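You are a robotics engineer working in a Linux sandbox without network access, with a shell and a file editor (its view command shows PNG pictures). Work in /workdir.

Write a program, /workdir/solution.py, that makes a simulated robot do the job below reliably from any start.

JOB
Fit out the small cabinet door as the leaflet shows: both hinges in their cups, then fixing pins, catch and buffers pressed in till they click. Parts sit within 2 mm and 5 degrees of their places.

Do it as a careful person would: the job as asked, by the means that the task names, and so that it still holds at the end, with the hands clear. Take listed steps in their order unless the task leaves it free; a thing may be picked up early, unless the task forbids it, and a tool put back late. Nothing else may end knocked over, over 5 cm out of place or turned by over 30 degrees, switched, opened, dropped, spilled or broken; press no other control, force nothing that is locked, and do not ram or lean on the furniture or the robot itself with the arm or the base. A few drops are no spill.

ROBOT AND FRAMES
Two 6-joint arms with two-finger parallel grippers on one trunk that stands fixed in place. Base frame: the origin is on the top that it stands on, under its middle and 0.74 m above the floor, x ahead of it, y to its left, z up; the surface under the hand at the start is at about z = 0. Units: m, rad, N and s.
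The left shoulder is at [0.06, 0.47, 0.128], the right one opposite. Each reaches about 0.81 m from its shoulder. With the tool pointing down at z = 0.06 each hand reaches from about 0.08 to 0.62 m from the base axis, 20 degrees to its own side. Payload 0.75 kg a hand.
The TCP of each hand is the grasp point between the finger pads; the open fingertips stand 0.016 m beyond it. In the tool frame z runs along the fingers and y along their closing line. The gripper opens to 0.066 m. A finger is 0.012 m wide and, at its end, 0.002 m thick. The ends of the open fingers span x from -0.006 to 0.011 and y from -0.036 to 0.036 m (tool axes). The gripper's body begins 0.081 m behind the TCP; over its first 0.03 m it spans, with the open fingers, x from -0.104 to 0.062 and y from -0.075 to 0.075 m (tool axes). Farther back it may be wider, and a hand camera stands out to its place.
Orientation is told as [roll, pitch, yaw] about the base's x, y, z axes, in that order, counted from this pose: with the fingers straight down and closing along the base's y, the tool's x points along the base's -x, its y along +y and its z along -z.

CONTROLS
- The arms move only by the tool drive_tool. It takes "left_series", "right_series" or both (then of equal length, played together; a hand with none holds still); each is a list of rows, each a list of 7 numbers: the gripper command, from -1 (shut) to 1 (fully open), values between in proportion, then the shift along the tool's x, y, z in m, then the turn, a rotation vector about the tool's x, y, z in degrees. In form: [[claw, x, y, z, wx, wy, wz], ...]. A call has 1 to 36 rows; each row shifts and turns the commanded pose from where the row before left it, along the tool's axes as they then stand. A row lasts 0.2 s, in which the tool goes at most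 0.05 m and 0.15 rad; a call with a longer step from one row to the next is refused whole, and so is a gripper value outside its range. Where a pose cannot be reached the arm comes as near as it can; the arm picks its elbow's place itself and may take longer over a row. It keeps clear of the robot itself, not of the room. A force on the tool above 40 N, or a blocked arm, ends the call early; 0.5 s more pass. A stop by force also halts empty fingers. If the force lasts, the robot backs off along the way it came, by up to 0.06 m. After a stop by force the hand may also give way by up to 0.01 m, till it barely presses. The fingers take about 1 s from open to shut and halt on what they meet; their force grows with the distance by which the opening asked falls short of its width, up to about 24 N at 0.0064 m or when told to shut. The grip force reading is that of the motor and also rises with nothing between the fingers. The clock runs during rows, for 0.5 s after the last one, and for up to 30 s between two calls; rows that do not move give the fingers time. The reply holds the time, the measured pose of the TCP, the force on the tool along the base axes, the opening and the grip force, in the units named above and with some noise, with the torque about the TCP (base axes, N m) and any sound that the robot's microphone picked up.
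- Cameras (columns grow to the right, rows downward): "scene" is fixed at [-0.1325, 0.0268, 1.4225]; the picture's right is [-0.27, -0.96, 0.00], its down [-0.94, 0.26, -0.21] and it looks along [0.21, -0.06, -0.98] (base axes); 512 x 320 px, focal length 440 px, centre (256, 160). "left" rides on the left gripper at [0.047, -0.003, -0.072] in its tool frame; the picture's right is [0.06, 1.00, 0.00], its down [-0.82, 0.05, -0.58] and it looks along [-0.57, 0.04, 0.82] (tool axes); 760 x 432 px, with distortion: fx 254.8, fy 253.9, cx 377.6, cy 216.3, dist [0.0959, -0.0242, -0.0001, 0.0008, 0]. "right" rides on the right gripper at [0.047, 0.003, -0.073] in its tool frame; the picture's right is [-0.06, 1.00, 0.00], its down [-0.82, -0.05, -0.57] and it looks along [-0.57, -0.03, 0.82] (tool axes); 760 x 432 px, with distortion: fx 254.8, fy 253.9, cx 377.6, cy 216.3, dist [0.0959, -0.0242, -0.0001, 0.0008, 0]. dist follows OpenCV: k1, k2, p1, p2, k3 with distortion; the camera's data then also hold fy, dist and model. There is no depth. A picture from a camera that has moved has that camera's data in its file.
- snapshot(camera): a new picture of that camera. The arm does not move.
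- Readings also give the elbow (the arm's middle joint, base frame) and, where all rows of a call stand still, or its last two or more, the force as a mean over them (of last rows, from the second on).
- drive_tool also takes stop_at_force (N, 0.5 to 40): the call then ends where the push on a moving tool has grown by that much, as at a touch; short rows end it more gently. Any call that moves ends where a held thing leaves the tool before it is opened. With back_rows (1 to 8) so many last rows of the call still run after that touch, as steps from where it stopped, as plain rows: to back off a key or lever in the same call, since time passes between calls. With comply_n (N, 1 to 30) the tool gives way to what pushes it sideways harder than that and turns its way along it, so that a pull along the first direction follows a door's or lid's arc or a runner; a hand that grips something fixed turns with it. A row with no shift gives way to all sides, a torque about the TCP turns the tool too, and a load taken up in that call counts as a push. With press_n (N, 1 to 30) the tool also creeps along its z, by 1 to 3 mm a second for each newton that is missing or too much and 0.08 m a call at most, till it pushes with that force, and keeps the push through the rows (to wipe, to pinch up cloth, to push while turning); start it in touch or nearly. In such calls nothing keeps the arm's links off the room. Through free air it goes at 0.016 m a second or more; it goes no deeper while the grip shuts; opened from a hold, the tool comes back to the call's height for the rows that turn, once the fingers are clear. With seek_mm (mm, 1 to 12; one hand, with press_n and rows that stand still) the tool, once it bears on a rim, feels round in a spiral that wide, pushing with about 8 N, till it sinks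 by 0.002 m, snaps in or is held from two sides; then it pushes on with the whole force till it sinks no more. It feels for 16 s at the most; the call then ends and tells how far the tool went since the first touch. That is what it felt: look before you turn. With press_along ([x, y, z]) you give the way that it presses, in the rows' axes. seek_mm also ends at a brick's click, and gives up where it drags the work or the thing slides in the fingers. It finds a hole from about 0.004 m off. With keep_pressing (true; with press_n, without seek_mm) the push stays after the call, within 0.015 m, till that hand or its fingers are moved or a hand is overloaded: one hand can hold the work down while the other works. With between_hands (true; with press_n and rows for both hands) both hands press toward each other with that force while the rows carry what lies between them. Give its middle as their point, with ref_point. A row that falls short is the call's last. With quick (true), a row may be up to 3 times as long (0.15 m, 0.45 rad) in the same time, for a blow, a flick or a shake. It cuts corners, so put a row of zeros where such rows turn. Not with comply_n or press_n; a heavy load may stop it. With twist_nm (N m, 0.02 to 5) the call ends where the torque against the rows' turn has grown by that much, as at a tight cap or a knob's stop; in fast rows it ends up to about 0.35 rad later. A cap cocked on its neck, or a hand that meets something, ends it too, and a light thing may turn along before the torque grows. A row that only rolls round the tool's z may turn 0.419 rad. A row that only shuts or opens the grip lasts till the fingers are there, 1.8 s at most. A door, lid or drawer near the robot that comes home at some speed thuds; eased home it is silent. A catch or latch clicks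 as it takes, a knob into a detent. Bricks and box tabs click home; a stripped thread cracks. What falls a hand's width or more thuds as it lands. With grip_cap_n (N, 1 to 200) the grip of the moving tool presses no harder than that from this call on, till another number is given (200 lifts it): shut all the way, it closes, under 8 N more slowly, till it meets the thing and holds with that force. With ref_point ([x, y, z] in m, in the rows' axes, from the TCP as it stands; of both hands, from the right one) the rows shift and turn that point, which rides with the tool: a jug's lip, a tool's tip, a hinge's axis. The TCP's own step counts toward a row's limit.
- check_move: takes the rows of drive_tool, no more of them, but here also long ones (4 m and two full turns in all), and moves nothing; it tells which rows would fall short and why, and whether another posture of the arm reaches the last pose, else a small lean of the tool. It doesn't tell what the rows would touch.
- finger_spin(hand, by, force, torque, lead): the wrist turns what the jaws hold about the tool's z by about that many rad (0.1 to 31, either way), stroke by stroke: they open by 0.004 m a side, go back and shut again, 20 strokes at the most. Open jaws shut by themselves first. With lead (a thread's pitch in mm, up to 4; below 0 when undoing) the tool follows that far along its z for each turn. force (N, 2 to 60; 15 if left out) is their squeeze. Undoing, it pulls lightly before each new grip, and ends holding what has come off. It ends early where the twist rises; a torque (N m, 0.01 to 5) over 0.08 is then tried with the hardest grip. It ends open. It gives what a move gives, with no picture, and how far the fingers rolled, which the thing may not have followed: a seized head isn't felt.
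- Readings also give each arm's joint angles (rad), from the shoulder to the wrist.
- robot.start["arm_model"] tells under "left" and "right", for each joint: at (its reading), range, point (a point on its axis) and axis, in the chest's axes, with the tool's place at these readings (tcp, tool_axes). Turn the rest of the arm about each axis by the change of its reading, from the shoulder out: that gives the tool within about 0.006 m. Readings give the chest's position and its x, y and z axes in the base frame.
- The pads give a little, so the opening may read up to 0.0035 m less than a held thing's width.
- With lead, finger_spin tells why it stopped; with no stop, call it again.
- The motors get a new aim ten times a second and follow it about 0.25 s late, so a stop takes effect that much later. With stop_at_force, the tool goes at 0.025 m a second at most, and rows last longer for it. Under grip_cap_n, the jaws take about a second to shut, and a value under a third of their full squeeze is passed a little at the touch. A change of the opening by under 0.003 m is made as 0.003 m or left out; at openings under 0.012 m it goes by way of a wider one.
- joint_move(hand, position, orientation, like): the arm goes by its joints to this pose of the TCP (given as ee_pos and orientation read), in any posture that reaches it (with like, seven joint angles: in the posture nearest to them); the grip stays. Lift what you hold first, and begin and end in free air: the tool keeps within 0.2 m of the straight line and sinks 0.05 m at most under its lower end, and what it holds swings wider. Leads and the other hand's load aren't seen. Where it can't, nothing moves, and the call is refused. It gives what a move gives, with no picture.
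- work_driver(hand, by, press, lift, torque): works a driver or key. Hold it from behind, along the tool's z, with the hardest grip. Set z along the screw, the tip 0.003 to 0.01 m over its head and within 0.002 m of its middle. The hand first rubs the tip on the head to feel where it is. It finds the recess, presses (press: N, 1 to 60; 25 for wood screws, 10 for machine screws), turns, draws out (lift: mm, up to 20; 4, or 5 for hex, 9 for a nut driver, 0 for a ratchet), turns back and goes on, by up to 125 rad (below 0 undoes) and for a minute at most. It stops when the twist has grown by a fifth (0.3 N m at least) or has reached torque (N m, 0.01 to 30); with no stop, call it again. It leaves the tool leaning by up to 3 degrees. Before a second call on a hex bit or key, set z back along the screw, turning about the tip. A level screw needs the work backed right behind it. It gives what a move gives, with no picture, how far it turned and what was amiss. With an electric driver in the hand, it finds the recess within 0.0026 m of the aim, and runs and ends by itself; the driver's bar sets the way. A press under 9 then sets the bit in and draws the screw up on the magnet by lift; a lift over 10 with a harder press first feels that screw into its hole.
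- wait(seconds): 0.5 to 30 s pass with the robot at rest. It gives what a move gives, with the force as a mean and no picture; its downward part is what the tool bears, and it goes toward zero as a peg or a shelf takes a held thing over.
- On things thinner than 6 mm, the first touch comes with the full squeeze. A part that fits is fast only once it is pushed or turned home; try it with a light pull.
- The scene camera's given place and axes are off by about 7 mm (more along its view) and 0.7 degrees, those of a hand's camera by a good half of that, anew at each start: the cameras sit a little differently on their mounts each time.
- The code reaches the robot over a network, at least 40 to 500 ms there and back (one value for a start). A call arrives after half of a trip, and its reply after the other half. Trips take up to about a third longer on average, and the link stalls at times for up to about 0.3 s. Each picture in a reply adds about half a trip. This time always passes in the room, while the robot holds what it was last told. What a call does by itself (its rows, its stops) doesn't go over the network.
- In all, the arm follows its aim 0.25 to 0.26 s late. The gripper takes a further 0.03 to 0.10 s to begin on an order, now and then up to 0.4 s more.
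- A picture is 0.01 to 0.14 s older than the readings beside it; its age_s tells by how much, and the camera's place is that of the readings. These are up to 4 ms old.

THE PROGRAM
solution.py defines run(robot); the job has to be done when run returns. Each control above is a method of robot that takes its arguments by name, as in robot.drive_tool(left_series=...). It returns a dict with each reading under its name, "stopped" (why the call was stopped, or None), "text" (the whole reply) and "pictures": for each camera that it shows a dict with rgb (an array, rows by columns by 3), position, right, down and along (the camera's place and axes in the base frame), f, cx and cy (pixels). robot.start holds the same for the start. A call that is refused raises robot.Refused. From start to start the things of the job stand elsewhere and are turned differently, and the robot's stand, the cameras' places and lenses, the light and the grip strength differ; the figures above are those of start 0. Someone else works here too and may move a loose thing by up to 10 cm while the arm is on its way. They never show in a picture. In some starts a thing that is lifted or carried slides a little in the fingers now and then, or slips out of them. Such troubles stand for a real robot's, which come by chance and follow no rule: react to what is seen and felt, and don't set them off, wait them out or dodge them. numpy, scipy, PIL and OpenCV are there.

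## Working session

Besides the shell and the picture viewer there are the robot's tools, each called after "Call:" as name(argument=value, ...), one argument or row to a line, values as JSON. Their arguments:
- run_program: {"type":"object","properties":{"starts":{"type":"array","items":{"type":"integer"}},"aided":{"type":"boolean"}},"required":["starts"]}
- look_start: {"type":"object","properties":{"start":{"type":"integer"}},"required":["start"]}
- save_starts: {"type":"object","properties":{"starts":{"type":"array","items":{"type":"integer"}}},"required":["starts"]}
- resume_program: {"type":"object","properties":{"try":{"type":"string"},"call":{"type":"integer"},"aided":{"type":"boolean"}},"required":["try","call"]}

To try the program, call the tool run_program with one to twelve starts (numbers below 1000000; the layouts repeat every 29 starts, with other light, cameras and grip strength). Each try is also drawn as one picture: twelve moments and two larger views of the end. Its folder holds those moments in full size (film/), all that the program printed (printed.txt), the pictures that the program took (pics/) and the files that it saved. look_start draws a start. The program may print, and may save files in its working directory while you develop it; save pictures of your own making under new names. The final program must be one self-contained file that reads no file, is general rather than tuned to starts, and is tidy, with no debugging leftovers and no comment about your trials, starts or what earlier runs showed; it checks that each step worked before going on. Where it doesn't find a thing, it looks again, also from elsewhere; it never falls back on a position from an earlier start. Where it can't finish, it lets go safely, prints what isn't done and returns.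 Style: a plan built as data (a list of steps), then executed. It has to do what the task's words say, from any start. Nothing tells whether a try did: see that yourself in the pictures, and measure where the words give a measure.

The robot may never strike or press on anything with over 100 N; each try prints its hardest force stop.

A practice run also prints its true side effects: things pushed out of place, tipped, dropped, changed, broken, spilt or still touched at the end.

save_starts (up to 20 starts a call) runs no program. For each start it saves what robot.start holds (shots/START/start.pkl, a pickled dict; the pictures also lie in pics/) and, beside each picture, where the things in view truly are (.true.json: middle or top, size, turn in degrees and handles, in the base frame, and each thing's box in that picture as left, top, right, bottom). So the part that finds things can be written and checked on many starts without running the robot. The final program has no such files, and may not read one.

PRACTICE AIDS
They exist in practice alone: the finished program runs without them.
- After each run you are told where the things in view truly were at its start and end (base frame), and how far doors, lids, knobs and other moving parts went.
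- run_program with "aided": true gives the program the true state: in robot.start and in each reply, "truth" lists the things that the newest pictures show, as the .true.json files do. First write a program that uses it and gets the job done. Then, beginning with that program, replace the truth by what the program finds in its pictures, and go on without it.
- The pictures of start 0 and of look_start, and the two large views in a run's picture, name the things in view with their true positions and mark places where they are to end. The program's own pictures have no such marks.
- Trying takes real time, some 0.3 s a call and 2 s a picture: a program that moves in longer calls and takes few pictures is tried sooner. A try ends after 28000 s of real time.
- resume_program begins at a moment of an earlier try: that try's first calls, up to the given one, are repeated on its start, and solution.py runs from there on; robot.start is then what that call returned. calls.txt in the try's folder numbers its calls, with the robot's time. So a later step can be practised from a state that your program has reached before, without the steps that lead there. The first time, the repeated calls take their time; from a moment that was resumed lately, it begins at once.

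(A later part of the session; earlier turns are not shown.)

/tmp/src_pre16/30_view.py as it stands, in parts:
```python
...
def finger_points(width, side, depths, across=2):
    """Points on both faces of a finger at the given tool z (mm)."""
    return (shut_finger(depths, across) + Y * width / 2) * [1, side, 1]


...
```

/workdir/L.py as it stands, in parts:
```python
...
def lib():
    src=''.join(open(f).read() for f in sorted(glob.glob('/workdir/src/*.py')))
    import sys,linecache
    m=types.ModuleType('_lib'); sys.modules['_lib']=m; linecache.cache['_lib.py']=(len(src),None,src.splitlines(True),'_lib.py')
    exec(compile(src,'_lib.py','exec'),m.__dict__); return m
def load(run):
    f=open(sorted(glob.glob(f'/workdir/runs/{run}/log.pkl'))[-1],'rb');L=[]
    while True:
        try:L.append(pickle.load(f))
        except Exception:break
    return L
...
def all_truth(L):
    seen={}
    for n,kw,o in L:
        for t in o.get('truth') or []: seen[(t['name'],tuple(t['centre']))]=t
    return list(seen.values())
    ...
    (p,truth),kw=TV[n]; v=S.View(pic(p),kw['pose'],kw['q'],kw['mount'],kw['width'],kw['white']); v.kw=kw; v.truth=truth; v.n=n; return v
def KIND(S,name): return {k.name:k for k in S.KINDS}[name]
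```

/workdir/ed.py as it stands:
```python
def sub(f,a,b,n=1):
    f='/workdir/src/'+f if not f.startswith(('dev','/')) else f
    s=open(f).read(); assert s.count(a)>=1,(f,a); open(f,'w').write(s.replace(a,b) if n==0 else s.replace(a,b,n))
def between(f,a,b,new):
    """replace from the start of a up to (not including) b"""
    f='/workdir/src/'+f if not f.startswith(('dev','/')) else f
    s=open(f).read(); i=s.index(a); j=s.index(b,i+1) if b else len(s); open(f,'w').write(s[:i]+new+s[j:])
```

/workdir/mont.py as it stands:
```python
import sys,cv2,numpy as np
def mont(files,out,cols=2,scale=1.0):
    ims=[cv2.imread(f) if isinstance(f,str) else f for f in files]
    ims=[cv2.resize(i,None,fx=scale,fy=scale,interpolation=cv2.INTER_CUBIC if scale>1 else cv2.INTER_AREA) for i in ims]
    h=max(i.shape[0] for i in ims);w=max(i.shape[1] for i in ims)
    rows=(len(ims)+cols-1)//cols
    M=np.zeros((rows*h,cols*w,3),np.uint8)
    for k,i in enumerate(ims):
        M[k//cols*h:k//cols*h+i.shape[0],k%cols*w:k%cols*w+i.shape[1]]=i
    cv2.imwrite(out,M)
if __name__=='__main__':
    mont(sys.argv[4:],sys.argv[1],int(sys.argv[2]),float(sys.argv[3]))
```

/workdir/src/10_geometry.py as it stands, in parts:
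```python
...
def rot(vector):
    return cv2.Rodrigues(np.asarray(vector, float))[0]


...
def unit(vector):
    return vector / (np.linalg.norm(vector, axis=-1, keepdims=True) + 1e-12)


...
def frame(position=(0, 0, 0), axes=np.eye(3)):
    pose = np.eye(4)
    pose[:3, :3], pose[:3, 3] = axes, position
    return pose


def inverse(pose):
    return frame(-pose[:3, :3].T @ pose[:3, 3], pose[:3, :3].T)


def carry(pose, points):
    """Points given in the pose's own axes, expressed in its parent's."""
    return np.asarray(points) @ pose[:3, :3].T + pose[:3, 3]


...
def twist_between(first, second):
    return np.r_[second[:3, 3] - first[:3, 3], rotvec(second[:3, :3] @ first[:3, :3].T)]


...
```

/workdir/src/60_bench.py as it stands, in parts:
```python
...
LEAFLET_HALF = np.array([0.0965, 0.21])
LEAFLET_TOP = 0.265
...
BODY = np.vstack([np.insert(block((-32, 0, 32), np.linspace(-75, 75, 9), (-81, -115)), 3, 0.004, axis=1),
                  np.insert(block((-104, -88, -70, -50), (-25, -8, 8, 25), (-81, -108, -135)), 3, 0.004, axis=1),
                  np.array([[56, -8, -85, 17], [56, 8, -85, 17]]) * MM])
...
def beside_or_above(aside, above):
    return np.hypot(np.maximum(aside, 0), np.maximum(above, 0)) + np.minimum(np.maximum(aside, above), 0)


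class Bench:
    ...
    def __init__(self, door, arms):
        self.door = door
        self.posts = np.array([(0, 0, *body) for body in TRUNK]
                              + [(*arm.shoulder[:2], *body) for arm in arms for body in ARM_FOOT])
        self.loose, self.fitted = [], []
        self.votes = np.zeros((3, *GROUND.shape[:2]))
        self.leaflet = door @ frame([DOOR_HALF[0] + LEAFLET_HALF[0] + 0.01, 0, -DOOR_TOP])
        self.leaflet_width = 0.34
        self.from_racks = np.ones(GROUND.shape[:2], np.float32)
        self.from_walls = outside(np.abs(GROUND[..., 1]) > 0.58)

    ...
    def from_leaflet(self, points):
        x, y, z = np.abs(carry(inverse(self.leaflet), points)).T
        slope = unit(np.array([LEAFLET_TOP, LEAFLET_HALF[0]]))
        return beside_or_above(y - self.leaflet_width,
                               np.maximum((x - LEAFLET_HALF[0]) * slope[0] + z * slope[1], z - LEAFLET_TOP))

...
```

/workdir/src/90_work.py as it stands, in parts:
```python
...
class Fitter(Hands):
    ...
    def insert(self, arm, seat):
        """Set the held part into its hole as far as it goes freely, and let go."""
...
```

Call:
run_program(
  starts=[0,2,7,11,13,1,4,8,12,14,16,17],
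  aided=true,
)

```text
start 0: the program ran to its end; ended at 1308 s after 889 calls; force stops 0; side effects: none; picture: runs/016_start0/film.png
truly, at the start (base frame, m): pin-on hinge middle [0.099, 0.229, 0.015], turned 80.0 degrees; pin-on hinge middle [0.344, 0.371, 0.015], turned -127.0 degrees; fixing pin middle [0.37, -0.393, 0.006], turned -56.0 degrees; door buffer middle [0.374, -0.156, 0.008], turned 129.0 degrees; press-in catch middle [0.139, -0.1, 0.014], turned -159.0 degrees; small cabinet door middle [0.28, 0.025, 0.009], turned -90.0 degrees; cabinet door leaflet middle [0.563, 0.046, 0.133], turned -87.0 degrees
truly, at the end (base frame, m): pin-on hinge middle [0.382, -0.065, 0.022], turned -90.0 degrees; pin-on hinge middle [0.382, 0.115, 0.022], turned -90.0 degrees; fixing pin middle [0.352, -0.039, 0.019], turned 138.0 degrees; fixing pin middle [0.352, -0.091, 0.019], turned -30.0 degrees; door buffer middle [0.193, -0.105, 0.019], turned -119.0 degrees; door buffer middle [0.193, 0.155, 0.019], turned -75.0 degrees; press-in catch middle [0.199, 0.025, 0.021], turned -90.0 degrees; small cabinet door middle [0.281, 0.025, 0.009], turned -90.0 degrees
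The door is fitted out.

start 2: the program ran to its end; ended at 1341 s after 877 calls; force stops 0; side effects: none; picture: runs/016_start2/film.png
truly, at the start (base frame, m): pin-on hinge middle [0.391, 0.201, 0.015], turned -42.0 degrees; pin-on hinge middle [0.079, 0.133, 0.015], turned -5.0 degrees; fixing pin middle [0.511, -0.336, 0.006], turned 24.0 degrees; door buffer middle [0.381, -0.355, 0.008], turned 36.0 degrees; press-in catch middle [0.169, -0.214, 0.008], turned 76.0 degrees; small cabinet door middle [0.33, -0.025, 0.009], turned -90.0 degrees; fittings box leaflet middle [0.559, 0.82, 0.133], turned -90.0 degrees
truly, at the end (base frame, m): pin-on hinge middle [0.431, 0.065, 0.022], turned -90.0 degrees; pin-on hinge middle [0.431, -0.115, 0.021], turned -90.0 degrees; fixing pin middle [0.401, 0.091, 0.019], turned 89.0 degrees; fixing pin middle [0.401, -0.089, 0.019], turned 153.0 degrees; fixing pin middle [0.401, -0.141, 0.02], turned -146.0 degrees; fixing pin middle [0.401, 0.039, 0.019], turned -81.0 degrees; door buffer middle [0.241, -0.155, 0.019], turned -76.0 degrees; door buffer middle [0.242, 0.105, 0.019], turned -105.0 degrees; press-in catch middle [0.248, -0.025, 0.021], turned -89.0 degrees; small cabinet door middle [0.33, -0.025, 0.009], turned -90.0 degrees
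The door is fitted out.

start 7: the program ran to its end; ended at 1392 s after 994 calls; force stops 0; side effects: none; picture: runs/016_start7/film.png
truly, at the start (base frame, m): pin-on hinge middle [0.292, 0.204, 0.016], turned 146.0 degrees; pin-on hinge middle [0.149, 0.344, 0.015], turned -70.0 degrees; fixing pin middle [0.281, -0.325, 0.006], turned 164.0 degrees; fixing pin middle [0.205, -0.44, 0.006], turned 115.0 degrees; fixing pin middle [0.395, -0.42, 0.006], turned 16.0 degrees; door buffer middle [0.214, -0.315, 0.008], turned 134.0 degrees; door buffer middle [0.154, -0.379, 0.008], turned 6.0 degrees; press-in catch middle [0.162, -0.133, 0.008], turned 176.0 degrees; fittings box leaflet middle [0.559, 0.82, 0.133], turned -90.0 degrees
truly, at the end (base frame, m): pin-on hinge middle [0.432, -0.115, 0.022], turned -90.0 degrees; pin-on hinge middle [0.432, 0.065, 0.021], turned -90.0 degrees; fixing pin middle [0.402, -0.141, 0.019], turned -75.0 degrees; fixing pin middle [0.402, -0.089, 0.019], turned -148.0 degrees; fixing pin middle [0.402, 0.039, 0.019], turned -150.0 degrees; fixing pin middle [0.402, 0.091, 0.019], turned -102.0 degrees; door buffer middle [0.243, -0.155, 0.019], turned -92.0 degrees; door buffer middle [0.242, 0.105, 0.019], turned 73.0 degrees; press-in catch middle [0.248, -0.025, 0.021], turned -90.0 degrees; cabinet door leaflet middle [0.563, -0.081, 0.133], turned -93.0 degrees; small cabinet door middle [0.33, -0.025, 0.009], turned -90.0 degrees
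fixing pin 3: the pin slipped out of the fingers
The door is fitted out.

start 11: the program ran to its end; ended at 1368 s after 862 calls; force stops 0; side effects: none; picture: runs/016_start11/film.png
truly, at the start (base frame, m): pin-on hinge middle [0.232, 0.358, 0.015], turned -57.0 degrees; pin-on hinge middle [0.109, 0.13, 0.015], turned 172.0 degrees; fixing pin middle [0.38, -0.204, 0.006], turned 35.0 degrees; fixing pin middle [0.43, -0.294, 0.006], turned -70.0 degrees; fixing pin middle [0.377, -0.347, 0.006], turned 175.0 degrees; fixing pin middle [0.378, -0.311, 0.006], turned -162.0 degrees; door buffer middle [0.276, -0.453, 0.007], turned 0.0 degrees; press-in catch middle [0.204, -0.421, 0.008], turned 88.0 degrees; cabinet door leaflet middle [0.584, -0.088, 0.133], turned -82.0 degrees; fittings box leaflet middle [0.558, 0.82, 0.133], turned -90.0 degrees; small cabinet door middle [0.33, -0.025, 0.009], turned -90.0 degrees
truly, at the end (base frame, m): pin-on hinge middle [0.432, -0.115, 0.021], turned -90.0 degrees; pin-on hinge middle [0.431, 0.065, 0.022], turned -90.0 degrees; fixing pin middle [0.401, 0.091, 0.019], turned 112.0 degrees; fixing pin middle [0.402, -0.089, 0.02], turned 133.0 degrees; fixing pin middle [0.402, -0.141, 0.019], turned -74.0 degrees; fixing pin middle [0.402, 0.039, 0.019], turned -68.0 degrees; door buffer middle [0.243, -0.155, 0.019], turned 46.0 degrees; door buffer middle [0.242, 0.105, 0.019], turned -166.0 degrees; press-in catch middle [0.248, -0.025, 0.021], turned -90.0 degrees; small cabinet door middle [0.33, -0.025, 0.009], turned -90.0 degrees; cabinet door leaflet middle [0.584, -0.088, 0.133], turned -82.0 degrees
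The door is fitted out.

start 13: the program ran to its end; ended at 1345 s after 938 calls; force stops 0; side effects: none; picture: runs/016_start13/film.png
truly, at the start (base frame, m): pin-on hinge middle [0.328, 0.251, 0.015], turned 95.0 degrees; pin-on hinge middle [0.435, 0.37, 0.015], turned -135.0 degrees; fixing pin middle [0.379, -0.32, 0.006], turned -134.0 degrees; fixing pin middle [0.113, -0.359, 0.006], turned 142.0 degrees; fixing pin middle [0.116, -0.139, 0.006], turned 112.0 degrees; fixing pin middle [0.159, -0.217, 0.006], turned 150.0 degrees; door buffer middle [0.153, -0.023, 0.008], turned 70.0 degrees; door buffer middle [0.149, -0.278, 0.008], turned -141.0 degrees; press-in catch middle [0.236, -0.28, 0.008], turned 48.0 degrees; small cabinet door middle [0.28, 0.025, 0.009], turned -90.0 degrees; cabinet door leaflet middle [0.532, -0.024, 0.133], turned -95.0 degrees
truly, at the end (base frame, m): pin-on hinge middle [0.381, 0.115, 0.022], turned -90.0 degrees; pin-on hinge middle [0.381, -0.066, 0.022], turned -90.0 degrees; fixing pin middle [0.352, -0.04, 0.019], turned 61.0 degrees; fixing pin middle [0.352, -0.091, 0.019], turned -107.0 degrees; door buffer middle [0.192, -0.105, 0.019], turned 0.0 degrees; door buffer middle [0.192, 0.155, 0.019], turned -52.0 degrees; press-in catch middle [0.198, 0.025, 0.021], turned -90.0 degrees; small cabinet door middle [0.28, 0.025, 0.009], turned -90.0 degrees
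The door is fitted out.

start 1: the program ran to its end; ended at 1441 s after 933 calls; force stops 0; side effects: none; picture: runs/016_start1/film.png
truly, at the start (base frame, m): pin-on hinge middle [0.181, 0.23, 0.015], turned 0.0 degrees; pin-on hinge middle [0.305, 0.244, 0.015], turned -118.0 degrees; fixing pin middle [0.139, -0.283, 0.006], turned -126.0 degrees; fixing pin middle [0.043, -0.238, 0.006], turned 64.0 degrees; fixing pin middle [0.354, -0.337, 0.006], turned 114.0 degrees; fixing pin middle [0.129, -0.085, 0.006], turned 89.0 degrees; door buffer middle [0.152, -0.342, 0.008], turned -138.0 degrees; door buffer middle [0.228, -0.241, 0.008], turned -109.0 degrees; press-in catch middle [0.107, -0.164, 0.008], turned -69.0 degrees; cabinet door leaflet middle [0.544, 0.131, 0.133], turned -82.0 degrees; fittings box leaflet middle [0.509, 0.87, 0.133], turned -90.0 degrees
truly, at the end (base frame, m): pin-on hinge middle [0.381, 0.115, 0.022], turned -90.0 degrees; pin-on hinge middle [0.381, -0.064, 0.022], turned -89.0 degrees; fixing pin middle [0.351, -0.039, 0.019], turned 166.0 degrees; fixing pin middle [0.351, -0.091, 0.02], turned -74.0 degrees; door buffer middle [0.192, 0.155, 0.019], turned -30.0 degrees; door buffer middle [0.192, -0.105, 0.019], turned -76.0 degrees; press-in catch middle [0.198, 0.025, 0.021], turned -89.0 degrees; cabinet door leaflet middle [0.569, 0.131, 0.133], turned -88.0 degrees; small cabinet door middle [0.28, 0.025, 0.009], turned -90.0 degrees
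hinge 1: the left arm was stopped on its way
the hinge slipped out of the fingers
The door is fitted out.

start 4: the program ran to its end; ended at 1242 s after 914 calls; force stops 0; side effects: none; picture: runs/016_start4/film.png
truly, at the start (base frame, m): pin-on hinge middle [0.381, 0.212, 0.015], turned 50.0 degrees; pin-on hinge middle [0.093, 0.226, 0.015], turned -35.0 degrees; fixing pin middle [0.288, -0.376, 0.006], turned 93.0 degrees; door buffer middle [0.423, -0.337, 0.008], turned -16.0 degrees; door buffer middle [0.391, -0.436, 0.008], turned -87.0 degrees; press-in catch middle [0.38, -0.267, 0.008], turned 85.0 degrees; small cabinet door middle [0.33, -0.025, 0.009], turned -90.0 degrees; cabinet door leaflet middle [0.587, -0.093, 0.133], turned -84.0 degrees
truly, at the end (base frame, m): pin-on hinge middle [0.431, 0.065, 0.021], turned -90.0 degrees; pin-on hinge middle [0.432, -0.115, 0.021], turned -90.0 degrees; fixing pin middle [0.402, -0.089, 0.019], turned 121.0 degrees; fixing pin middle [0.402, 0.091, 0.019], turned 20.0 degrees; fixing pin middle [0.402, 0.039, 0.02], turned -148.0 degrees; fixing pin middle [0.402, -0.141, 0.02], turned 154.0 degrees; door buffer middle [0.242, -0.155, 0.019], turned -43.0 degrees; door buffer middle [0.242, 0.105, 0.019], turned -32.0 degrees; press-in catch middle [0.248, -0.025, 0.021], turned -90.0 degrees; small cabinet door middle [0.33, -0.025, 0.009], turned -90.0 degrees; cabinet door leaflet middle [0.587, -0.093, 0.133], turned -84.0 degrees
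buffer 2: the buffer is not where it was seen
buffer 2: the buffer is not where it was seen
The door is fitted out.

start 8: the program ran to its end; ended at 1355 s after 902 calls; force stops 0; side effects: none; picture: runs/016_start8/film.png
truly, at the start (base frame, m): pin-on hinge middle [0.344, 0.202, 0.015], turned 13.0 degrees; fixing pin middle [0.431, -0.286, 0.006], turned 104.0 degrees; fixing pin middle [0.397, -0.271, 0.006], turned -100.0 degrees; door buffer middle [0.275, -0.477, 0.008], turned 149.0 degrees; press-in catch middle [0.158, -0.244, 0.008], turned -96.0 degrees; small cabinet door middle [0.28, -0.025, 0.009], turned -90.0 degrees; cabinet door leaflet middle [0.55, 0.097, 0.133], turned -84.0 degrees
truly, at the end (base frame, m): pin-on hinge middle [0.382, -0.115, 0.022], turned -90.0 degrees; pin-on hinge middle [0.382, 0.065, 0.022], turned -90.0 degrees; fixing pin middle [0.352, -0.089, 0.019], turned 75.0 degrees; fixing pin middle [0.352, 0.039, 0.019], turned -50.0 degrees; fixing pin middle [0.352, 0.091, 0.019], turned 110.0 degrees; fixing pin middle [0.352, -0.141, 0.019], turned -113.0 degrees; door buffer middle [0.193, 0.105, 0.019], turned 15.0 degrees; press-in catch middle [0.199, -0.025, 0.021], turned -90.0 degrees; cabinet door leaflet middle [0.55, 0.097, 0.133], turned -84.0 degrees; small cabinet door middle [0.281, -0.025, 0.009], turned -90.0 degrees
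The door is fitted out.

start 12: the program ran to its end; ended at 1313 s after 867 calls; force stops 0; side effects: none; picture: runs/016_start12/film.png
truly, at the start (base frame, m): pin-on hinge middle [0.076, 0.234, 0.015], turned -130.0 degrees; pin-on hinge middle [0.276, 0.278, 0.013], turned -56.0 degrees; fixing pin middle [0.352, -0.306, 0.006], turned -154.0 degrees; fixing pin middle [0.228, -0.452, 0.006], turned -45.0 degrees; door buffer middle [0.248, -0.403, 0.008], turned 37.0 degrees; press-in catch middle [0.137, -0.216, 0.008], turned 27.0 degrees; fittings box leaflet middle [0.509, 0.87, 0.133], turned -90.0 degrees
truly, at the end (base frame, m): pin-on hinge middle [0.382, 0.114, 0.021], turned -90.0 degrees; pin-on hinge middle [0.382, -0.065, 0.022], turned -90.0 degrees; fixing pin middle [0.352, -0.091, 0.02], turned -29.0 degrees; fixing pin middle [0.352, -0.039, 0.019], turned -134.0 degrees; door buffer middle [0.192, -0.105, 0.019], turned 16.0 degrees; press-in catch middle [0.198, 0.025, 0.021], turned -91.0 degrees; small cabinet door middle [0.28, 0.025, 0.009], turned -90.0 degrees
The door is fitted out.

start 14: the program ran to its end; ended at 1315 s after 865 calls; force stops 0; side effects: none; picture: runs/016_start14/film.png
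truly, at the start (base frame, m): pin-on hinge middle [0.335, 0.208, 0.013], turned -117.0 degrees; pin-on hinge middle [0.183, 0.372, 0.015], turned 125.0 degrees; fixing pin middle [0.38, -0.216, 0.006], turned -175.0 degrees; fixing pin middle [0.344, -0.468, 0.006], turned 74.0 degrees; fixing pin middle [0.394, -0.294, 0.006], turned 126.0 degrees; door buffer middle [0.274, -0.247, 0.008], turned -107.0 degrees; press-in catch middle [0.301, -0.429, 0.008], turned 95.0 degrees; fittings box leaflet middle [0.558, 0.82, 0.133], turned -90.0 degrees; small cabinet door middle [0.33, -0.025, 0.009], turned -90.0 degrees
truly, at the end (base frame, m): pin-on hinge middle [0.432, -0.114, 0.022], turned -90.0 degrees; pin-on hinge middle [0.431, 0.066, 0.022], turned -90.0 degrees; fixing pin middle [0.401, 0.092, 0.019], turned -151.0 degrees; fixing pin middle [0.402, -0.14, 0.019], turned -103.0 degrees; fixing pin middle [0.402, -0.088, 0.019], turned 90.0 degrees; fixing pin middle [0.402, 0.04, 0.019], turned -93.0 degrees; door buffer middle [0.242, 0.105, 0.019], turned -106.0 degrees; door buffer middle [0.243, -0.155, 0.019], turned -105.0 degrees; press-in catch middle [0.248, -0.025, 0.021], turned -90.0 degrees; small cabinet door middle [0.33, -0.025, 0.009], turned -90.0 degrees
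hinge 2: the right arm was stopped on its way
the hinge slipped out of the fingers
The door is fitted out.

start 16: the program ran to its end; ended at 1472 s after 941 calls; force stops 0; side effects: none; picture: runs/016_start16/film.png
truly, at the start (base frame, m): pin-on hinge middle [0.297, 0.299, 0.015], turned 42.0 degrees; pin-on hinge middle [0.23, 0.474, 0.015], turned 71.0 degrees; fixing pin middle [0.144, -0.011, 0.006], turned -165.0 degrees; fixing pin middle [0.339, -0.199, 0.006], turned 105.0 degrees; door buffer middle [0.292, -0.154, 0.008], turned 82.0 degrees; press-in catch middle [0.331, -0.391, 0.008], turned 157.0 degrees; fittings box leaflet middle [0.509, 0.87, 0.133], turned -90.0 degrees
truly, at the end (base frame, m): pin-on hinge middle [0.382, -0.064, 0.022], turned -90.0 degrees; pin-on hinge middle [0.381, 0.115, 0.022], turned -90.0 degrees; fixing pin middle [0.352, -0.039, 0.019], turned -180.0 degrees; fixing pin middle [0.352, -0.091, 0.019], turned -75.0 degrees; door buffer middle [0.193, -0.105, 0.019], turned -101.0 degrees; door buffer middle [0.192, 0.155, 0.019], turned -65.0 degrees; press-in catch middle [0.199, 0.025, 0.021], turned -90.0 degrees; small cabinet door middle [0.281, 0.025, 0.009], turned -90.0 degrees; cabinet door leaflet middle [0.509, 0.038, 0.133], turned -87.0 degrees
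hinge 2: the right arm was stopped on its way
the hinge slipped out of the fingers
The door is fitted out.

start 17: the program ran to its end; ended at 1487 s after 912 calls; force stops 0; side effects: none; picture: runs/016_start17/film.png
truly, at the start (base frame, m): pin-on hinge middle [0.384, 0.224, 0.015], turned -118.0 degrees; pin-on hinge middle [0.219, 0.431, 0.015], turned -48.0 degrees; fixing pin middle [0.384, -0.211, 0.006], turned -30.0 degrees; fixing pin middle [0.186, -0.287, 0.006], turned 76.0 degrees; fixing pin middle [0.381, -0.34, 0.006], turned -165.0 degrees; fixing pin middle [0.102, -0.121, 0.006], turned 60.0 degrees; door buffer middle [0.389, -0.43, 0.008], turned 105.0 degrees; door buffer middle [0.178, -0.129, 0.008], turned -164.0 degrees; press-in catch middle [0.296, -0.483, 0.008], turned -17.0 degrees; small cabinet door middle [0.33, -0.025, 0.009], turned -90.0 degrees; cabinet door leaflet middle [0.59, 0.015, 0.133], turned -100.0 degrees
truly, at the end (base frame, m): pin-on hinge middle [0.431, 0.065, 0.022], turned -91.0 degrees; pin-on hinge middle [0.431, -0.115, 0.022], turned -90.0 degrees; fixing pin middle [0.401, 0.091, 0.019], turned 78.0 degrees; fixing pin middle [0.401, 0.039, 0.019], turned 177.0 degrees; fixing pin middle [0.401, -0.089, 0.02], turned -159.0 degrees; fixing pin middle [0.401, -0.141, 0.019], turned -57.0 degrees; door buffer middle [0.242, -0.155, 0.019], turned 97.0 degrees; door buffer middle [0.241, 0.105, 0.019], turned -72.0 degrees; press-in catch middle [0.248, -0.025, 0.021], turned -90.0 degrees; small cabinet door middle [0.33, -0.025, 0.009], turned -90.0 degrees
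The door is fitted out.
```

```bash
cd /workdir; python3 - <<'E'
from ed import *
sub('/workdir/L.py',"for k in S.KINDS}","for k in (S.HINGE,S.CATCH,S.BUFFER,S.PIN)}")
E
for k in 1 14 16; do echo "=== $k"; grep -m1 -B9 -A9 "stopped on its way" runs/016_start$k/trace.txt | cut -c1-250; done; echo === 7;  grep -m1 -B12 -A6 "slipped" runs/016_start7/trace.txt | cut -c1-250
```

```text
=== 1
 122    209     look left[177.5 238.0 56.0] w29.0 F[1.5, -3.5, -0.7] drift [0.0 0.0 0.0]
 122    209     fit hinge@[178.2 230.2 16.1] m0.83 yaw90 zx[0.01, -0.0, 1.0] moved [0.1 -0.0 1.2] [1.0, -0.1, -0.0]
 125    213     settle([178.1 238.4 51.5] az90 t0) -> 0.0013 left[177.1 238.5 50.7] w29.0 F[0.5, 0.7, 1.3]
 126    215     lower(left[177.1 238.5 50.7] w29.0 F[0.5, 0.7, 1.3], [178.1 238.4 39.5] az90 t0) -> -0.0005 left[178.4 239.7 39.0] w29.0 F[0.1, -0.5, 2.0]
 127    216     settle([178.1 238.4 38.5] az90 t0) -> 0.0009 left[178.3 239.1 37.7] w29.0 F[-0.4, -0.5, 1.0]
 128    217     lower(left[178.3 239.1 37.7] w29.0 F[-0.4, -0.5, 1.0], [178.1 238.4 35.5] az90 t0) -> -0.0002 left[177.5 238.4 35.3] w29.0 F[0.0, -0.2, 2.2]
 130    220    pick -> left[175.7 239.8 63.9] w16.4 F[0.5, -0.3, -3.0] 
 130    220    lay_down(left[175.7 239.8 63.9] w16.4 F[0.5, -0.3, -3.0], <216:<2:1.3068 [283.0 20.6 29.5] az-15 t0>>)
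 132    225     drive 55 False left[203.8 171.9 79.2] w0.0 F[-0.5, -1.0, 0.9] ['stopped in row 16 (left hand): the held thing left the tool; the commanded pose is now the measured one']
 132    225    !! lay_down the left arm was stopped on its way
 132    225   !! stage the left arm was stopped on its way
 132    225  !! fit the left arm was stopped on its way
 132    225  recover()
 134    228   moved left [300.0 400.0 230.0] az-10 t0
 134    228  fit(hinge 1, <9:hinge 1>)
 134    228   inspect(hinge@[203.8 171.9 33.1] m1.00 yaw0 zx[0.0, 0.0, 1.0])
 138    233    moved left [238.3 170.3 136.2] az-4 t12
 139    233    look left[237.9 168.8 136.1] w66.0 F[0.0, 0.4, 0.3] drift [-0.1 0.2 0.2]
 139    233    found hinge@[264.8 212.2 14.2] m0.84 yaw-7 zx[-0.43, 0.01, 0.9]
=== 14
 225    367    look right[350.8 -24.9 74.1] w28.9 F[-2.6, -4.2, 0.1] drift [-0.1 -0.4 -0.1]
 225    367    fit hinge@[342.4 -23.2 33.7] m0.79 yaw0 zx[-0.0, 0.0, 1.0] moved [-0.3 0.2 0.6] [0.1, 0.1, 0.1]
 228    372    settle([347.9 -23.3 70.1] az-0 t25) -> 0.0016 right[349.2 -22.2 69.8] w28.9 F[0.5, 0.5, -0.7]
 229    373    lower(right[349.2 -22.2 69.8] w28.9 F[0.5, 0.5, -0.7], [347.9 -23.3 58.1] az-0 t25) -> -0.0002 right[348.0 -25.0 57.9] w28.9 F[0.2, 0.7, 1.5]
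 230    374    settle([347.9 -23.3 57.1] az-0 t25) -> 0.0007 right[347.4 -23.6 56.7] w28.9 F[-0.8, -0.7, 1.3]
 231    375    lower(right[347.4 -23.6 56.7] w28.9 F[-0.8, -0.7, 1.3], [347.9 -23.3 54.1] az-0 t25) -> -0.0002 right[347.0 -23.7 53.9] w28.9 F[1.5, 0.8, 0.9]
 233    378   pick -> right[347.2 -24.6 81.1] w11.9 F[-0.3, 0.5, -1.9] 
 233    378   insert(right[347.2 -24.6 81.1] w11.9 F[-0.3, 0.5, -1.9], [408.6 -111.0 18.0] az-179 t0)
 235    380    drive 5 False right[350.5 -25.6 83.8] w0.0 F[0.5, 0.3, 0.1] ['stopped in row 1 (right hand): the held thing left the tool; the commanded pose is now the measured one']
 235    380   !! insert the right arm was stopped on its way
 235    380  !! fit the right arm was stopped on its way
 235    380  recover()
 237    384   moved right [300.0 -400.0 230.0] az10 t0
 237    384  fit(hinge 2, <9:hinge 1>)
 237    384   inspect(hinge@[350.5 -25.6 33.1] m1.00 yaw0 zx[0.0, 0.0, 1.0])
 240    390    moved right [381.3 -41.1 129.5] az-23 t12
 241    390    look right[379.5 -42.5 128.2] w66.0 F[-4.0, -4.8, -1.4] drift [-0.2 -1.0 -0.3]
 241    390    found hinge@[364.8 -25.1 33.9] m0.83 yaw4 zx[0.01, 0.01, 1.0]
 241    390    fit hinge@[352.1 -25.5 33.7] m0.39 yaw4 zx[0.04, 0.03, 1.0] moved [1.7 0.1 0.5] [1.8, -2.4, 4.0]
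=== 16
 234    375    look right[271.0 26.1 74.7] w29.1 F[-2.2, -3.7, 0.6] drift [0.5 0.2 -0.3]
 234    375    fit hinge@[268.2 21.5 33.0] m0.61 yaw90 zx[0.01, -0.0, 1.0] moved [0.2 -0.3 -0.1] [1.1, -0.3, -0.2]
 237    379    settle([268.2 26.8 69.5] az90 t25) -> 0.0013 right[268.4 27.9 69.8] w29.1 F[0.1, 0.4, -0.4]
 239    383    lower(right[268.4 27.9 69.8] w29.1 F[0.1, 0.4, -0.4], [268.2 26.8 57.5] az90 t25) -> 0.0008 right[267.7 27.5 58.3] w29.1 F[3.4, 4.3, -1.5]
 240    384    settle([268.2 26.8 56.5] az90 t25) -> 0.0003 right[268.3 26.9 56.7] w29.1 F[-1.5, -2.2, 1.1]
 242    386    lower(right[268.3 26.9 56.7] w29.1 F[-1.5, -2.2, 1.1], [268.2 26.8 53.5] az90 t25) -> -0.0003 right[268.5 27.4 53.2] w29.1 F[0.9, -0.4, 0.9]
 244    389   pick -> right[267.9 25.6 78.9] w15.1 F[-0.4, 0.1, -3.9] 
 244    389   insert(right[267.9 25.6 78.9] w15.1 F[-0.4, 0.1, -3.9], [360.7 -65.1 18.0] az-180 t0)
 246    393    drive 19 False right[368.6 -51.0 79.2] w0.0 F[-1.2, -2.7, 0.2] ['stopped in row 16 (right hand): the held thing left the tool; the commanded pose is now the measured one']
 246    393   !! insert the right arm was stopped on its way
 246    393  !! fit the right arm was stopped on its way
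 246    393  recover()
 248    397   moved right [300.0 -400.0 230.0] az10 t0
 248    397  fit(hinge 2, <9:hinge 1>)
 248    397   inspect(hinge@[368.6 -51.0 33.1] m1.00 yaw0 zx[0.0, 0.0, 1.0])
 251    403    moved right [379.4 -79.3 141.3] az-66 t12
 252    403    look right[377.1 -80.0 141.3] w66.0 F[1.3, 1.6, 1.9] drift [-0.3 -0.3 -0.1]
 252    403    found hinge@[384.0 -17.8 32.8] m0.64 yaw13 zx[-0.01, -0.01, 1.0]
 252    403    found pin@[338.0 -199.2 6.0] m0.85 yaw-254 zx[1.0, -0.0, -0.02]
=== 7
 537    777   pick(pin@[316.5 -21.8 24.0] m1.00 yaw-256 zx[1.0, 0.0, -0.0], <2:hold(right (0, 0, 5.5) w12 f1 l52 g6.5)>)
 540    783    moved right [319.1 -32.1 57.7] az104 t52
 541    783    look right[320.2 -34.2 58.0] w24.6 F[2.8, 2.9, -2.1] drift [-0.3 -0.7 -0.9]
 541    783    fit pin@[316.5 -21.7 24.0] m1.00 yaw-256 zx[1.0, -0.0, 0.02] moved [-0.0 0.1 0.0] [-0.8, -0.3, -0.0]
 542    785    settle([319.1 -31.9 51.8] az104 t52) -> 0.0009 right[319.4 -32.8 51.3] w24.6 F[-0.3, 0.5, 2.0]
 543    786    lower(right[319.4 -32.8 51.3] w24.6 F[-0.3, 0.5, 2.0], [319.1 -31.9 39.8] az104 t52) -> 0.0005 right[317.3 -31.7 40.3] w24.6 F[-0.7, -1.2, 1.3]
 546    790    settle([319.1 -31.9 38.8] az104 t52) -> 0.0012 right[318.7 -32.9 37.8] w24.6 F[1.8, 2.0, -0.5]
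 547    791    lower(right[318.7 -32.9 37.8] w24.6 F[1.8, 2.0, -0.5], [319.1 -31.9 35.8] az104 t52) -> -0.0007 right[317.7 -34.2 35.1] w24.6 F[-2.6, -1.6, 4.2]
 549    794   pick -> right[317.1 -36.1 63.4] w10.8 F[-0.6, -0.7, -2.6] 
 549    794   insert(right[317.1 -36.1 63.4] w10.8 F[-0.6, -0.7, -2.6], [392.8 -141.6 20.5] az180 t0)
 551    802    drive 37 False right[392.7 -152.7 54.2] w0.0 F[0.8, 0.3, 1.9] ['stopped in row 36 (right hand): the held thing left the tool; the commanded pose is now the measured one']
 551    802    moved right [392.8 -152.5 56.3] az-90 t37
 551    802    !! look_in_hand(right[392.7 -152.7 54.2] w0.0 F[0.8, 0.3, 1.9]) the pin slipped out of the fingers
 551    802   !! insert the pin slipped out of the fingers
 551    802  !! fit the pin slipped out of the fingers
 551    802  recover()
 554    808   moved right [300.0 -400.0 230.0] az10 t0
 554    808  fit(fixing pin 3, <9:hinge 1>)
 554    808   check(hinge 2)
```

```bash
cd /workdir && cat > an30.py <<'E'
"""when did fixed things move?"""
from L import *
import sys
for run in sorted(glob.glob('runs/'+sys.argv[1])):
    last={}; i=-1
    for n,kw,o in load(run[5:]):
        if n.startswith('note'): continue
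        i+=1
        for t in o.get('truth') or []:
            if t['name'] in('pin-on hinge','fixing pin','door buffer','press-in catch'): continue
            key=t['name']; c=np.array(t['centre'])
            if key in last and 0.0015<np.linalg.norm(c-last[key][0])<0.08: print(run[5:],key,'calls',last[key][1],i,last[key][0]*1000,c*1000,t['yaw'])
            last[key]=(c,i)
E
python3 an30.py '016_*'; python3 an30.py '015_*'
```

```text
016_start1 cabinet door leaflet calls 68 69 [544. 131. 133.] [566. 132. 133.] -87.0
016_start1 cabinet door leaflet calls 69 70 [566. 132. 133.] [569. 131. 133.] -88.0
```

```bash
cd /workdir && sed -n 1,30p runs/016_start1/trace.txt | cut -c1-200; python3 - <<'E'
import sys; sys.path.insert(0,'/workdir')
from L import *
Lg=[e for e in load('016_start1') if not e[0].startswith('note')]
ims=[]
for i in range(62,74):
    n,kw,o=Lg[i]
    print(i,n,{k:len(v) if k.endswith('series') else v for k,v in kw.items()},o.get('left_ee_pos'),o.get('left_orientation'),o.get('left_elbow'),o.get('left_wrist_force'),[ (t['centre'],t['yaw']) for t in o.get('truth') or [] if t['name']=='cabinet door leaflet'], [l for l in o.get('text','').split('\n') if 'heard' in l or 'stop' in l])
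    if n=='snapshot': ims.append(cv2.resize(cv2.imdecode(list(o['pictures'].values())[0]['rgb'],1)[...,::-1],None,fx=.7,fy=.7))
ims.append(cv2.resize(cv2.imdecode(Lg[0][2]['pictures']['scene']['rgb'],1)[...,::-1],ims[0].shape[1::-1]))
mont(ims,'v/m.png',3)
E
```

```text
   0      0  calibrate()
  38     93  survey()
 110    166    loose hinge@[177.1 230.2 15.9] m0.95 yaw90 zx[0.01, 0.01, 1.0]
 110    166    loose hinge@[301.2 244.7 15.7] m0.93 yaw-28 zx[-0.02, 0.01, 1.0]
 110    166    loose buffer@[148.8 -341.4 7.6] m1.00 yaw-140 zx[1.0, -0.01, 0.03]
 110    166    loose pin@[39.5 -238.1 6.0] m1.00 yaw62 zx[1.0, -0.0, -0.02]
 110    166    loose buffer@[224.3 -241.0 7.6] m1.00 yaw-111 zx[1.0, 0.01, 0.03]
 110    166    loose pin@[125.4 -84.2 6.0] m1.00 yaw90 zx[1.0, -0.01, 0.03]
 110    166    loose catch@[102.8 -163.8 7.9] m0.95 yaw21 zx[1.0, 0.0, -0.02]
 110    166    loose pin@[134.8 -283.9 6.0] m0.94 yaw-125 zx[1.0, 0.01, 0.04]
 110    166    loose pin@[350.8 -335.8 6.0] m0.93 yaw-242 zx[1.0, 0.0, 0.0]
 110    166  fit(hinge 1, <9:hinge 1>)
 110    166   inspect(hinge@[177.1 230.2 15.9] m0.95 yaw90 zx[0.01, 0.01, 1.0])
 112    193    moved right [300.0 -400.0 230.0] az10 t0
 114    195    moved left [211.6 228.9 118.9] az-4 t12
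 115    195    look left[211.0 227.4 122.0] w66.0 F[0.5, 0.4, 2.0] drift [0.0 0.0 0.0]
 115    195    found hinge@[177.9 230.3 15.6] m0.92 yaw90 zx[-0.02, 0.0, 1.0]; hinge@[301.2 244.3 15.7] m0.88 yaw-28 zx[0.01, 0.01, 1.0]
 115    195    fit hinge@[177.9 230.3 15.8] m0.92 yaw90 zx[-0.01, 0.0, 1.0] moved [0.8 0.1 -0.1] [-1.4, -0.1, -0.0]
 115    195    measure(hinge@[177.9 230.3 15.6] m0.92 yaw90 zx[-0.02, 0.0, 1.0], )
 117    200     moved left [266.2 225.5 78.7] az-4 t48
 118    200     look left[263.7 226.6 76.3] w66.0 F[-3.9, 1.6, -0.4] drift [0.0 0.0 0.0]
 118    200     fit hinge@[178.1 230.2 14.9] m0.87 yaw90 zx[-0.02, -0.01, 1.0] moved [0.2 -0.1 -0.7] [-0.1, -0.7, 0.1]
 118    200     fit hinge@[178.1 230.2 14.9] m0.87 yaw90 zx[-0.02, -0.01, 1.0] moved [0.2 -0.1 -0.2] [-1.1, -0.5, 0.1]
 118    200     fit hinge@[177.9 230.6 13.3] m0.58 yaw90 zx[-0.18, 0.0, 0.98] moved [0.0 0.3 -1.7] [13.7, 0.0, 0.1]
 118    200     fit hinge@[178.1 230.2 14.9] m0.86 yaw90 zx[-0.01, -0.0, 1.0] moved [-0.0 -0.0 -0.2] [-0.7, -0.2, -0.0]
 118    200    measure -> hinge@[178.1 230.2 14.9] m0.86 yaw90 zx[-0.01, -0.0, 1.0] 
 118    200   inspect -> hinge@[178.1 230.2 14.9] m0.86 yaw90 zx[-0.01, -0.0, 1.0] 
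 118    200   fitting_holds(hinge@[178.1 230.2 14.9] m0.86 yaw90 zx[-0.01, -0.0, 1.0], [358.7 115.1 18.0] az180 t0) -> <4:<2:1.0000 hold(left (23, 0, 13) w16.2 f1 l25 g6.5)>> 0.0s
 118    200   direct_holds(hinge@[178.1 230.2 14.9] m0.86 yaw90 zx[-0.01, -0.0, 1.0], <4:<2:1.0000 hold(left (23, 0, 13) w16.2 f1 l25 g6.5)>>) -> <0:> 0.0s
 118    200   stage(hinge@[178.1 230.2 14.9] m0.86 yaw90 zx[-0.01, -0.0, 1.0], <4:<2:1.0000 hold(left (23, 0, 13) w16.2 f1 l25 g6.5)>>)
62 check_move {'left_series': 15} None None None None [([0.544, 0.131, 0.133], -82.0)] []
63 drive_tool {'left_series': 14} [0.3438, 0.1853, 0.1814] [0.024, -0.01, -0.843] [0.1312, 0.3971, 0.4161] [2.9, -3.1, 0.4] [([0.544, 0.131, 0.133], -82.0)] []
64 snapshot {'camera': 'left'} None None None None [([0.544, 0.131, 0.133], -82.0)] []
65 check_move {'left_series': 9} None None None None [([0.544, 0.131, 0.133], -82.0)] []
66 drive_tool {'left_series': 8} [0.4108, 0.2213, 0.1635] [0.035, -0.445, -0.265] [0.1092, 0.4272, 0.427] [3.3, -2.7, 0.5] [([0.544, 0.131, 0.133], -82.0)] []
67 snapshot {'camera': 'left'} None None None None [([0.544, 0.131, 0.133], -82.0)] []
68 check_move {'left_series': 14} None None None None [([0.544, 0.131, 0.133], -82.0)] []
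69 drive_tool {'left_series': 13} [0.5714, 0.3993, 0.1884] [0.017, -0.024, -0.189] [0.2721, 0.439, 0.3471] [-8.5, 2.7, 0.0] [([0.566, 0.132, 0.133], -87.0)] []
70 drive_tool {'left_series': 1} [0.574, 0.4003, 0.181] [0.023, -0.01, -0.177] [0.2771, 0.439, 0.341] [-8.0, 1.9, -0.5] [([0.569, 0.131, 0.133], -88.0)] []
71 snapshot {'camera': 'left'} None None None None [([0.569, 0.131, 0.133], -88.0)] []
72 check_move {'left_series': 13} None None None None [([0.569, 0.131, 0.133], -88.0)] []
73 drive_tool {'left_series': 12} [0.4219, 0.4169, 0.1747] [0.036, -0.209, -0.196] [0.09, 0.4649, 0.432] [3.8, -1.2, 0.7] [([0.569, 0.131, 0.133], -88.0)] []
```

View /workdir/v/m.png

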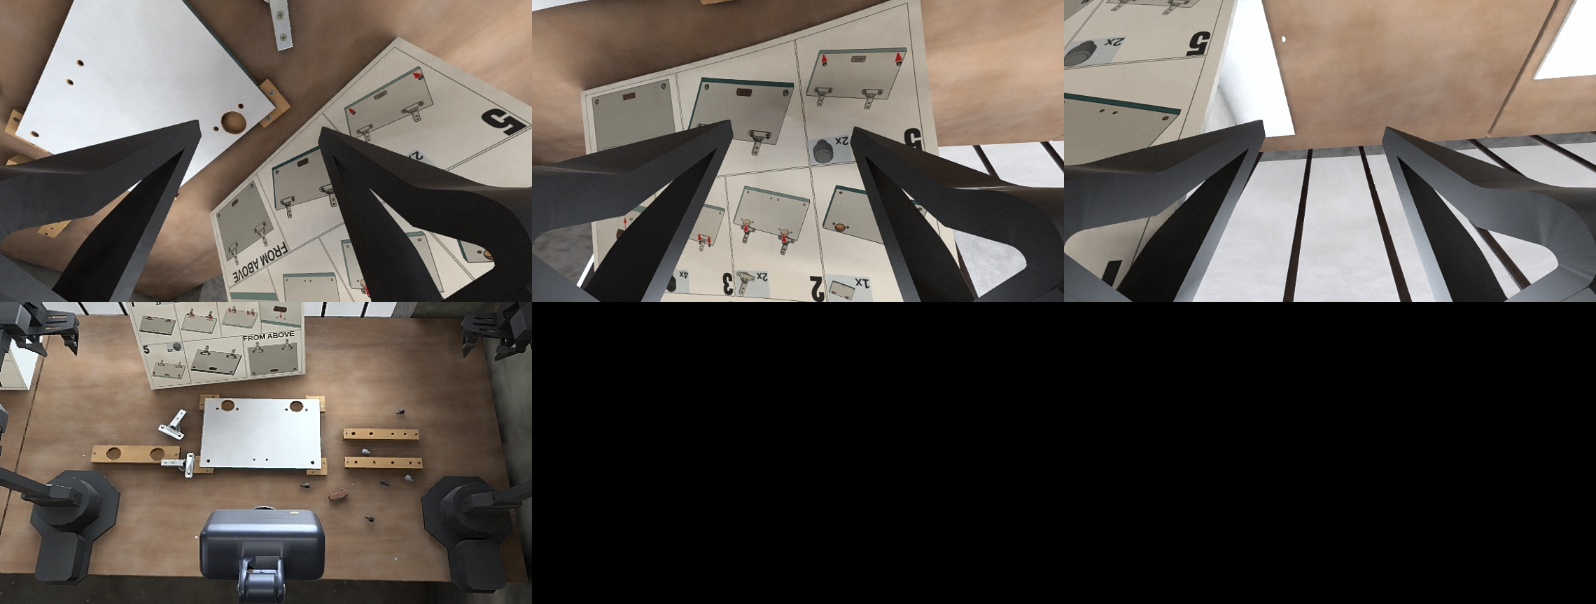

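```bash
cd /workdir && python3 - <<'E'
from ed import *
f='60_bench.py'
sub(f,'''        x, y, z = np.abs(carry(inverse(self.leaflet), points)).T
        slope = unit(np.array([LEAFLET_TOP, LEAFLET_HALF[0]]))
        return beside_or_above(y - self.leaflet_width,
                               np.maximum((x - LEAFLET_HALF[0]) * slope[0] + z * slope[1], z - LEAFLET_TOP))''',
'''        """How far points are from the leaflet, which stands like a tent; all behind its ridge counts as taken."""
        x, y, z = carry(inverse(self.leaflet), points).T
        slope = unit(np.array([LEAFLET_TOP, LEAFLET_HALF[0]]))
        return beside_or_above(np.abs(y) - self.leaflet_width,
                               np.maximum((-x - LEAFLET_HALF[0]) * slope[0] + z * slope[1], z - LEAFLET_TOP))''')
sub(f,"self.leaflet_width = 0.34","self.leaflet_width = 0.38      # till it has been found")
E
cat > an31.py <<'E'
"""least room between the hand (as read) and the true leaflet, by phase; leaflet found vs truth"""
from L import *
import sys
S=lib()
for run in sorted(glob.glob('runs/'+sys.argv[1])):
    L=load(run[5:]); start=L[0][2]
    T=[t for t in all_truth(L) if t['name']=='cabinet door leaflet']
    if not T: continue
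    t=T[0]; P=S.frame([*t['centre'][:2],0],S.rot(S.UP*(t['yaw']+90)*S.DEG))
    def dist(p):
        x,y,z=np.abs(S.carry(S.inverse(P),p)).T; sl=S.unit(np.array([.265,.0965]))
        return S.beside_or_above(y-.21,np.maximum((x-.0965)*sl[0]+z*sl[1],z-.265))
    def pose(o,s): return S.frame(o[s+'_ee_pos'],S.Rotation.from_euler('xyz',o[s+'_orientation']).as_matrix()@np.diag([-1,1,-1]))
    last=start; phase='cal'; best={}; i=0; found=None
    for n,kw,o in L[1:]:
        if n=='note:view' and phase=='cal': phase='survey'
        if n=='note:bench':
            phase='work'; found=found if found is not None else S.twist_between(S.inverse(kw['door'])@kw['leaflet'],S.inverse(S.frame([t for t in all_truth(L) if t['name']=='small cabinet door'][0]['centre'])) @P)[[0,1,5]]*[1000,1000,57]
        if n.startswith('note'): continue
        i+=1
        if n!='drive_tool': continue
        s='left' if 'left_series' in kw else 'right'; p=pose(last,s)
        hand=np.concatenate([S.finger_points(o[s+'_grip_width'],k,S.FINGER_DEPTHS,2) for k in(1,-1)]); r=np.r_[np.zeros(len(hand)),S.BODY[:,3]]; hand=np.concatenate([hand,S.BODY[:,:3]])
        for row in kw[s+'_series']:
            p=p@S.frame(row[1:4],S.rot(np.array(row[4:])*S.DEG)); d=(dist(S.carry(p,hand))-r).min()
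            if d<best.get(phase,(9,))[0]: best[phase]=(d,i)
        last=o
    print(run[5:],{k:(round(v[0]*1000),v[1]) for k,v in best.items()},found.round(0) if found is not None else None)
E
python3 an31.py '016_*'; python3 an31.py '015_*'
```

```text
016_start0 {'cal': (80, 1), 'survey': (57, 64), 'work': (13, 303)} [-2. -0.  0.]
016_start1 {'cal': (63, 40), 'survey': (4, 69), 'work': (17, 334)} [-4. -2. -0.]
016_start11 {'cal': (114, 27), 'survey': (68, 103), 'work': (4, 545)} [-3. -3. -0.]
016_start12 {'cal': (90, 20), 'survey': (47, 66), 'work': (9, 363)} [-2. -1.  1.]
016_start13 {'cal': (56, 38), 'survey': (43, 100), 'work': (2, 555)} [-3.  1. -1.]
016_start14 {'cal': (75, 20), 'survey': (55, 63), 'work': (9, 172)} [-3. -1.  0.]
016_start16 {'cal': (76, 20), 'survey': (31, 64), 'work': (10, 322)} [-2.  1.  0.]
016_start17 {'cal': (101, 27), 'survey': (37, 101), 'work': (-10, 652)} [-2. -0. -1.]
016_start2 {'cal': (95, 20), 'survey': (51, 66), 'work': (4, 370)} [-1.  1. -0.]
016_start4 {'cal': (100, 9), 'survey': (45, 104), 'work': (1, 150)} [-3. -2.  0.]
016_start7 {'cal': (109, 27), 'survey': (63, 103), 'work': (7, 394)} [-2. -2. -0.]
016_start8 {'cal': (77, 20), 'survey': (7, 68), 'work': (12, 613)} [-4.  2. -0.]
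015_start0 {'cal': (80, 1)} None
015_start10 {'cal': (110, 20), 'survey': (49, 67), 'work': (4, 575)} [-2.  1. -1.]
015_start11 {'cal': (113, 27), 'survey': (67, 102), 'work': (13, 579)} [-3. -3. -0.]
015_start13 {'cal': (56, 38), 'survey': (43, 100), 'work': (7, 638)} [-3.  1. -0.]
015_start15 {'cal': (157, 27), 'survey': (78, 102), 'work': (8, 623)} [-2.  2. -1.]
015_start18 {'cal': (96, 27), 'survey': (35, 67), 'work': (-5, 946)} [-3. -0. -0.]
015_start2 {'cal': (95, 20), 'survey': (50, 66), 'work': (10, 372)} [-2.  1. -0.]
015_start3 {'cal': (94, 9), 'survey': (30, 68), 'work': (-4, 541)} [-2.  1. -0.]
015_start5 {'cal': (127, 27), 'survey': (84, 100), 'work': (1, 306)} [-1.  1. -0.]
015_start6 {'cal': (79, 1), 'survey': (61, 65), 'work': (5, 194)} [-3. -0. -0.]
015_start7 {'cal': (109, 27), 'survey': (63, 98), 'work': (25, 177)} [-2. -2. -0.]
015_start9 {'cal': (85, 38), 'survey': (30, 99), 'work': (6, 595)} [-2.  1. -1.]
```

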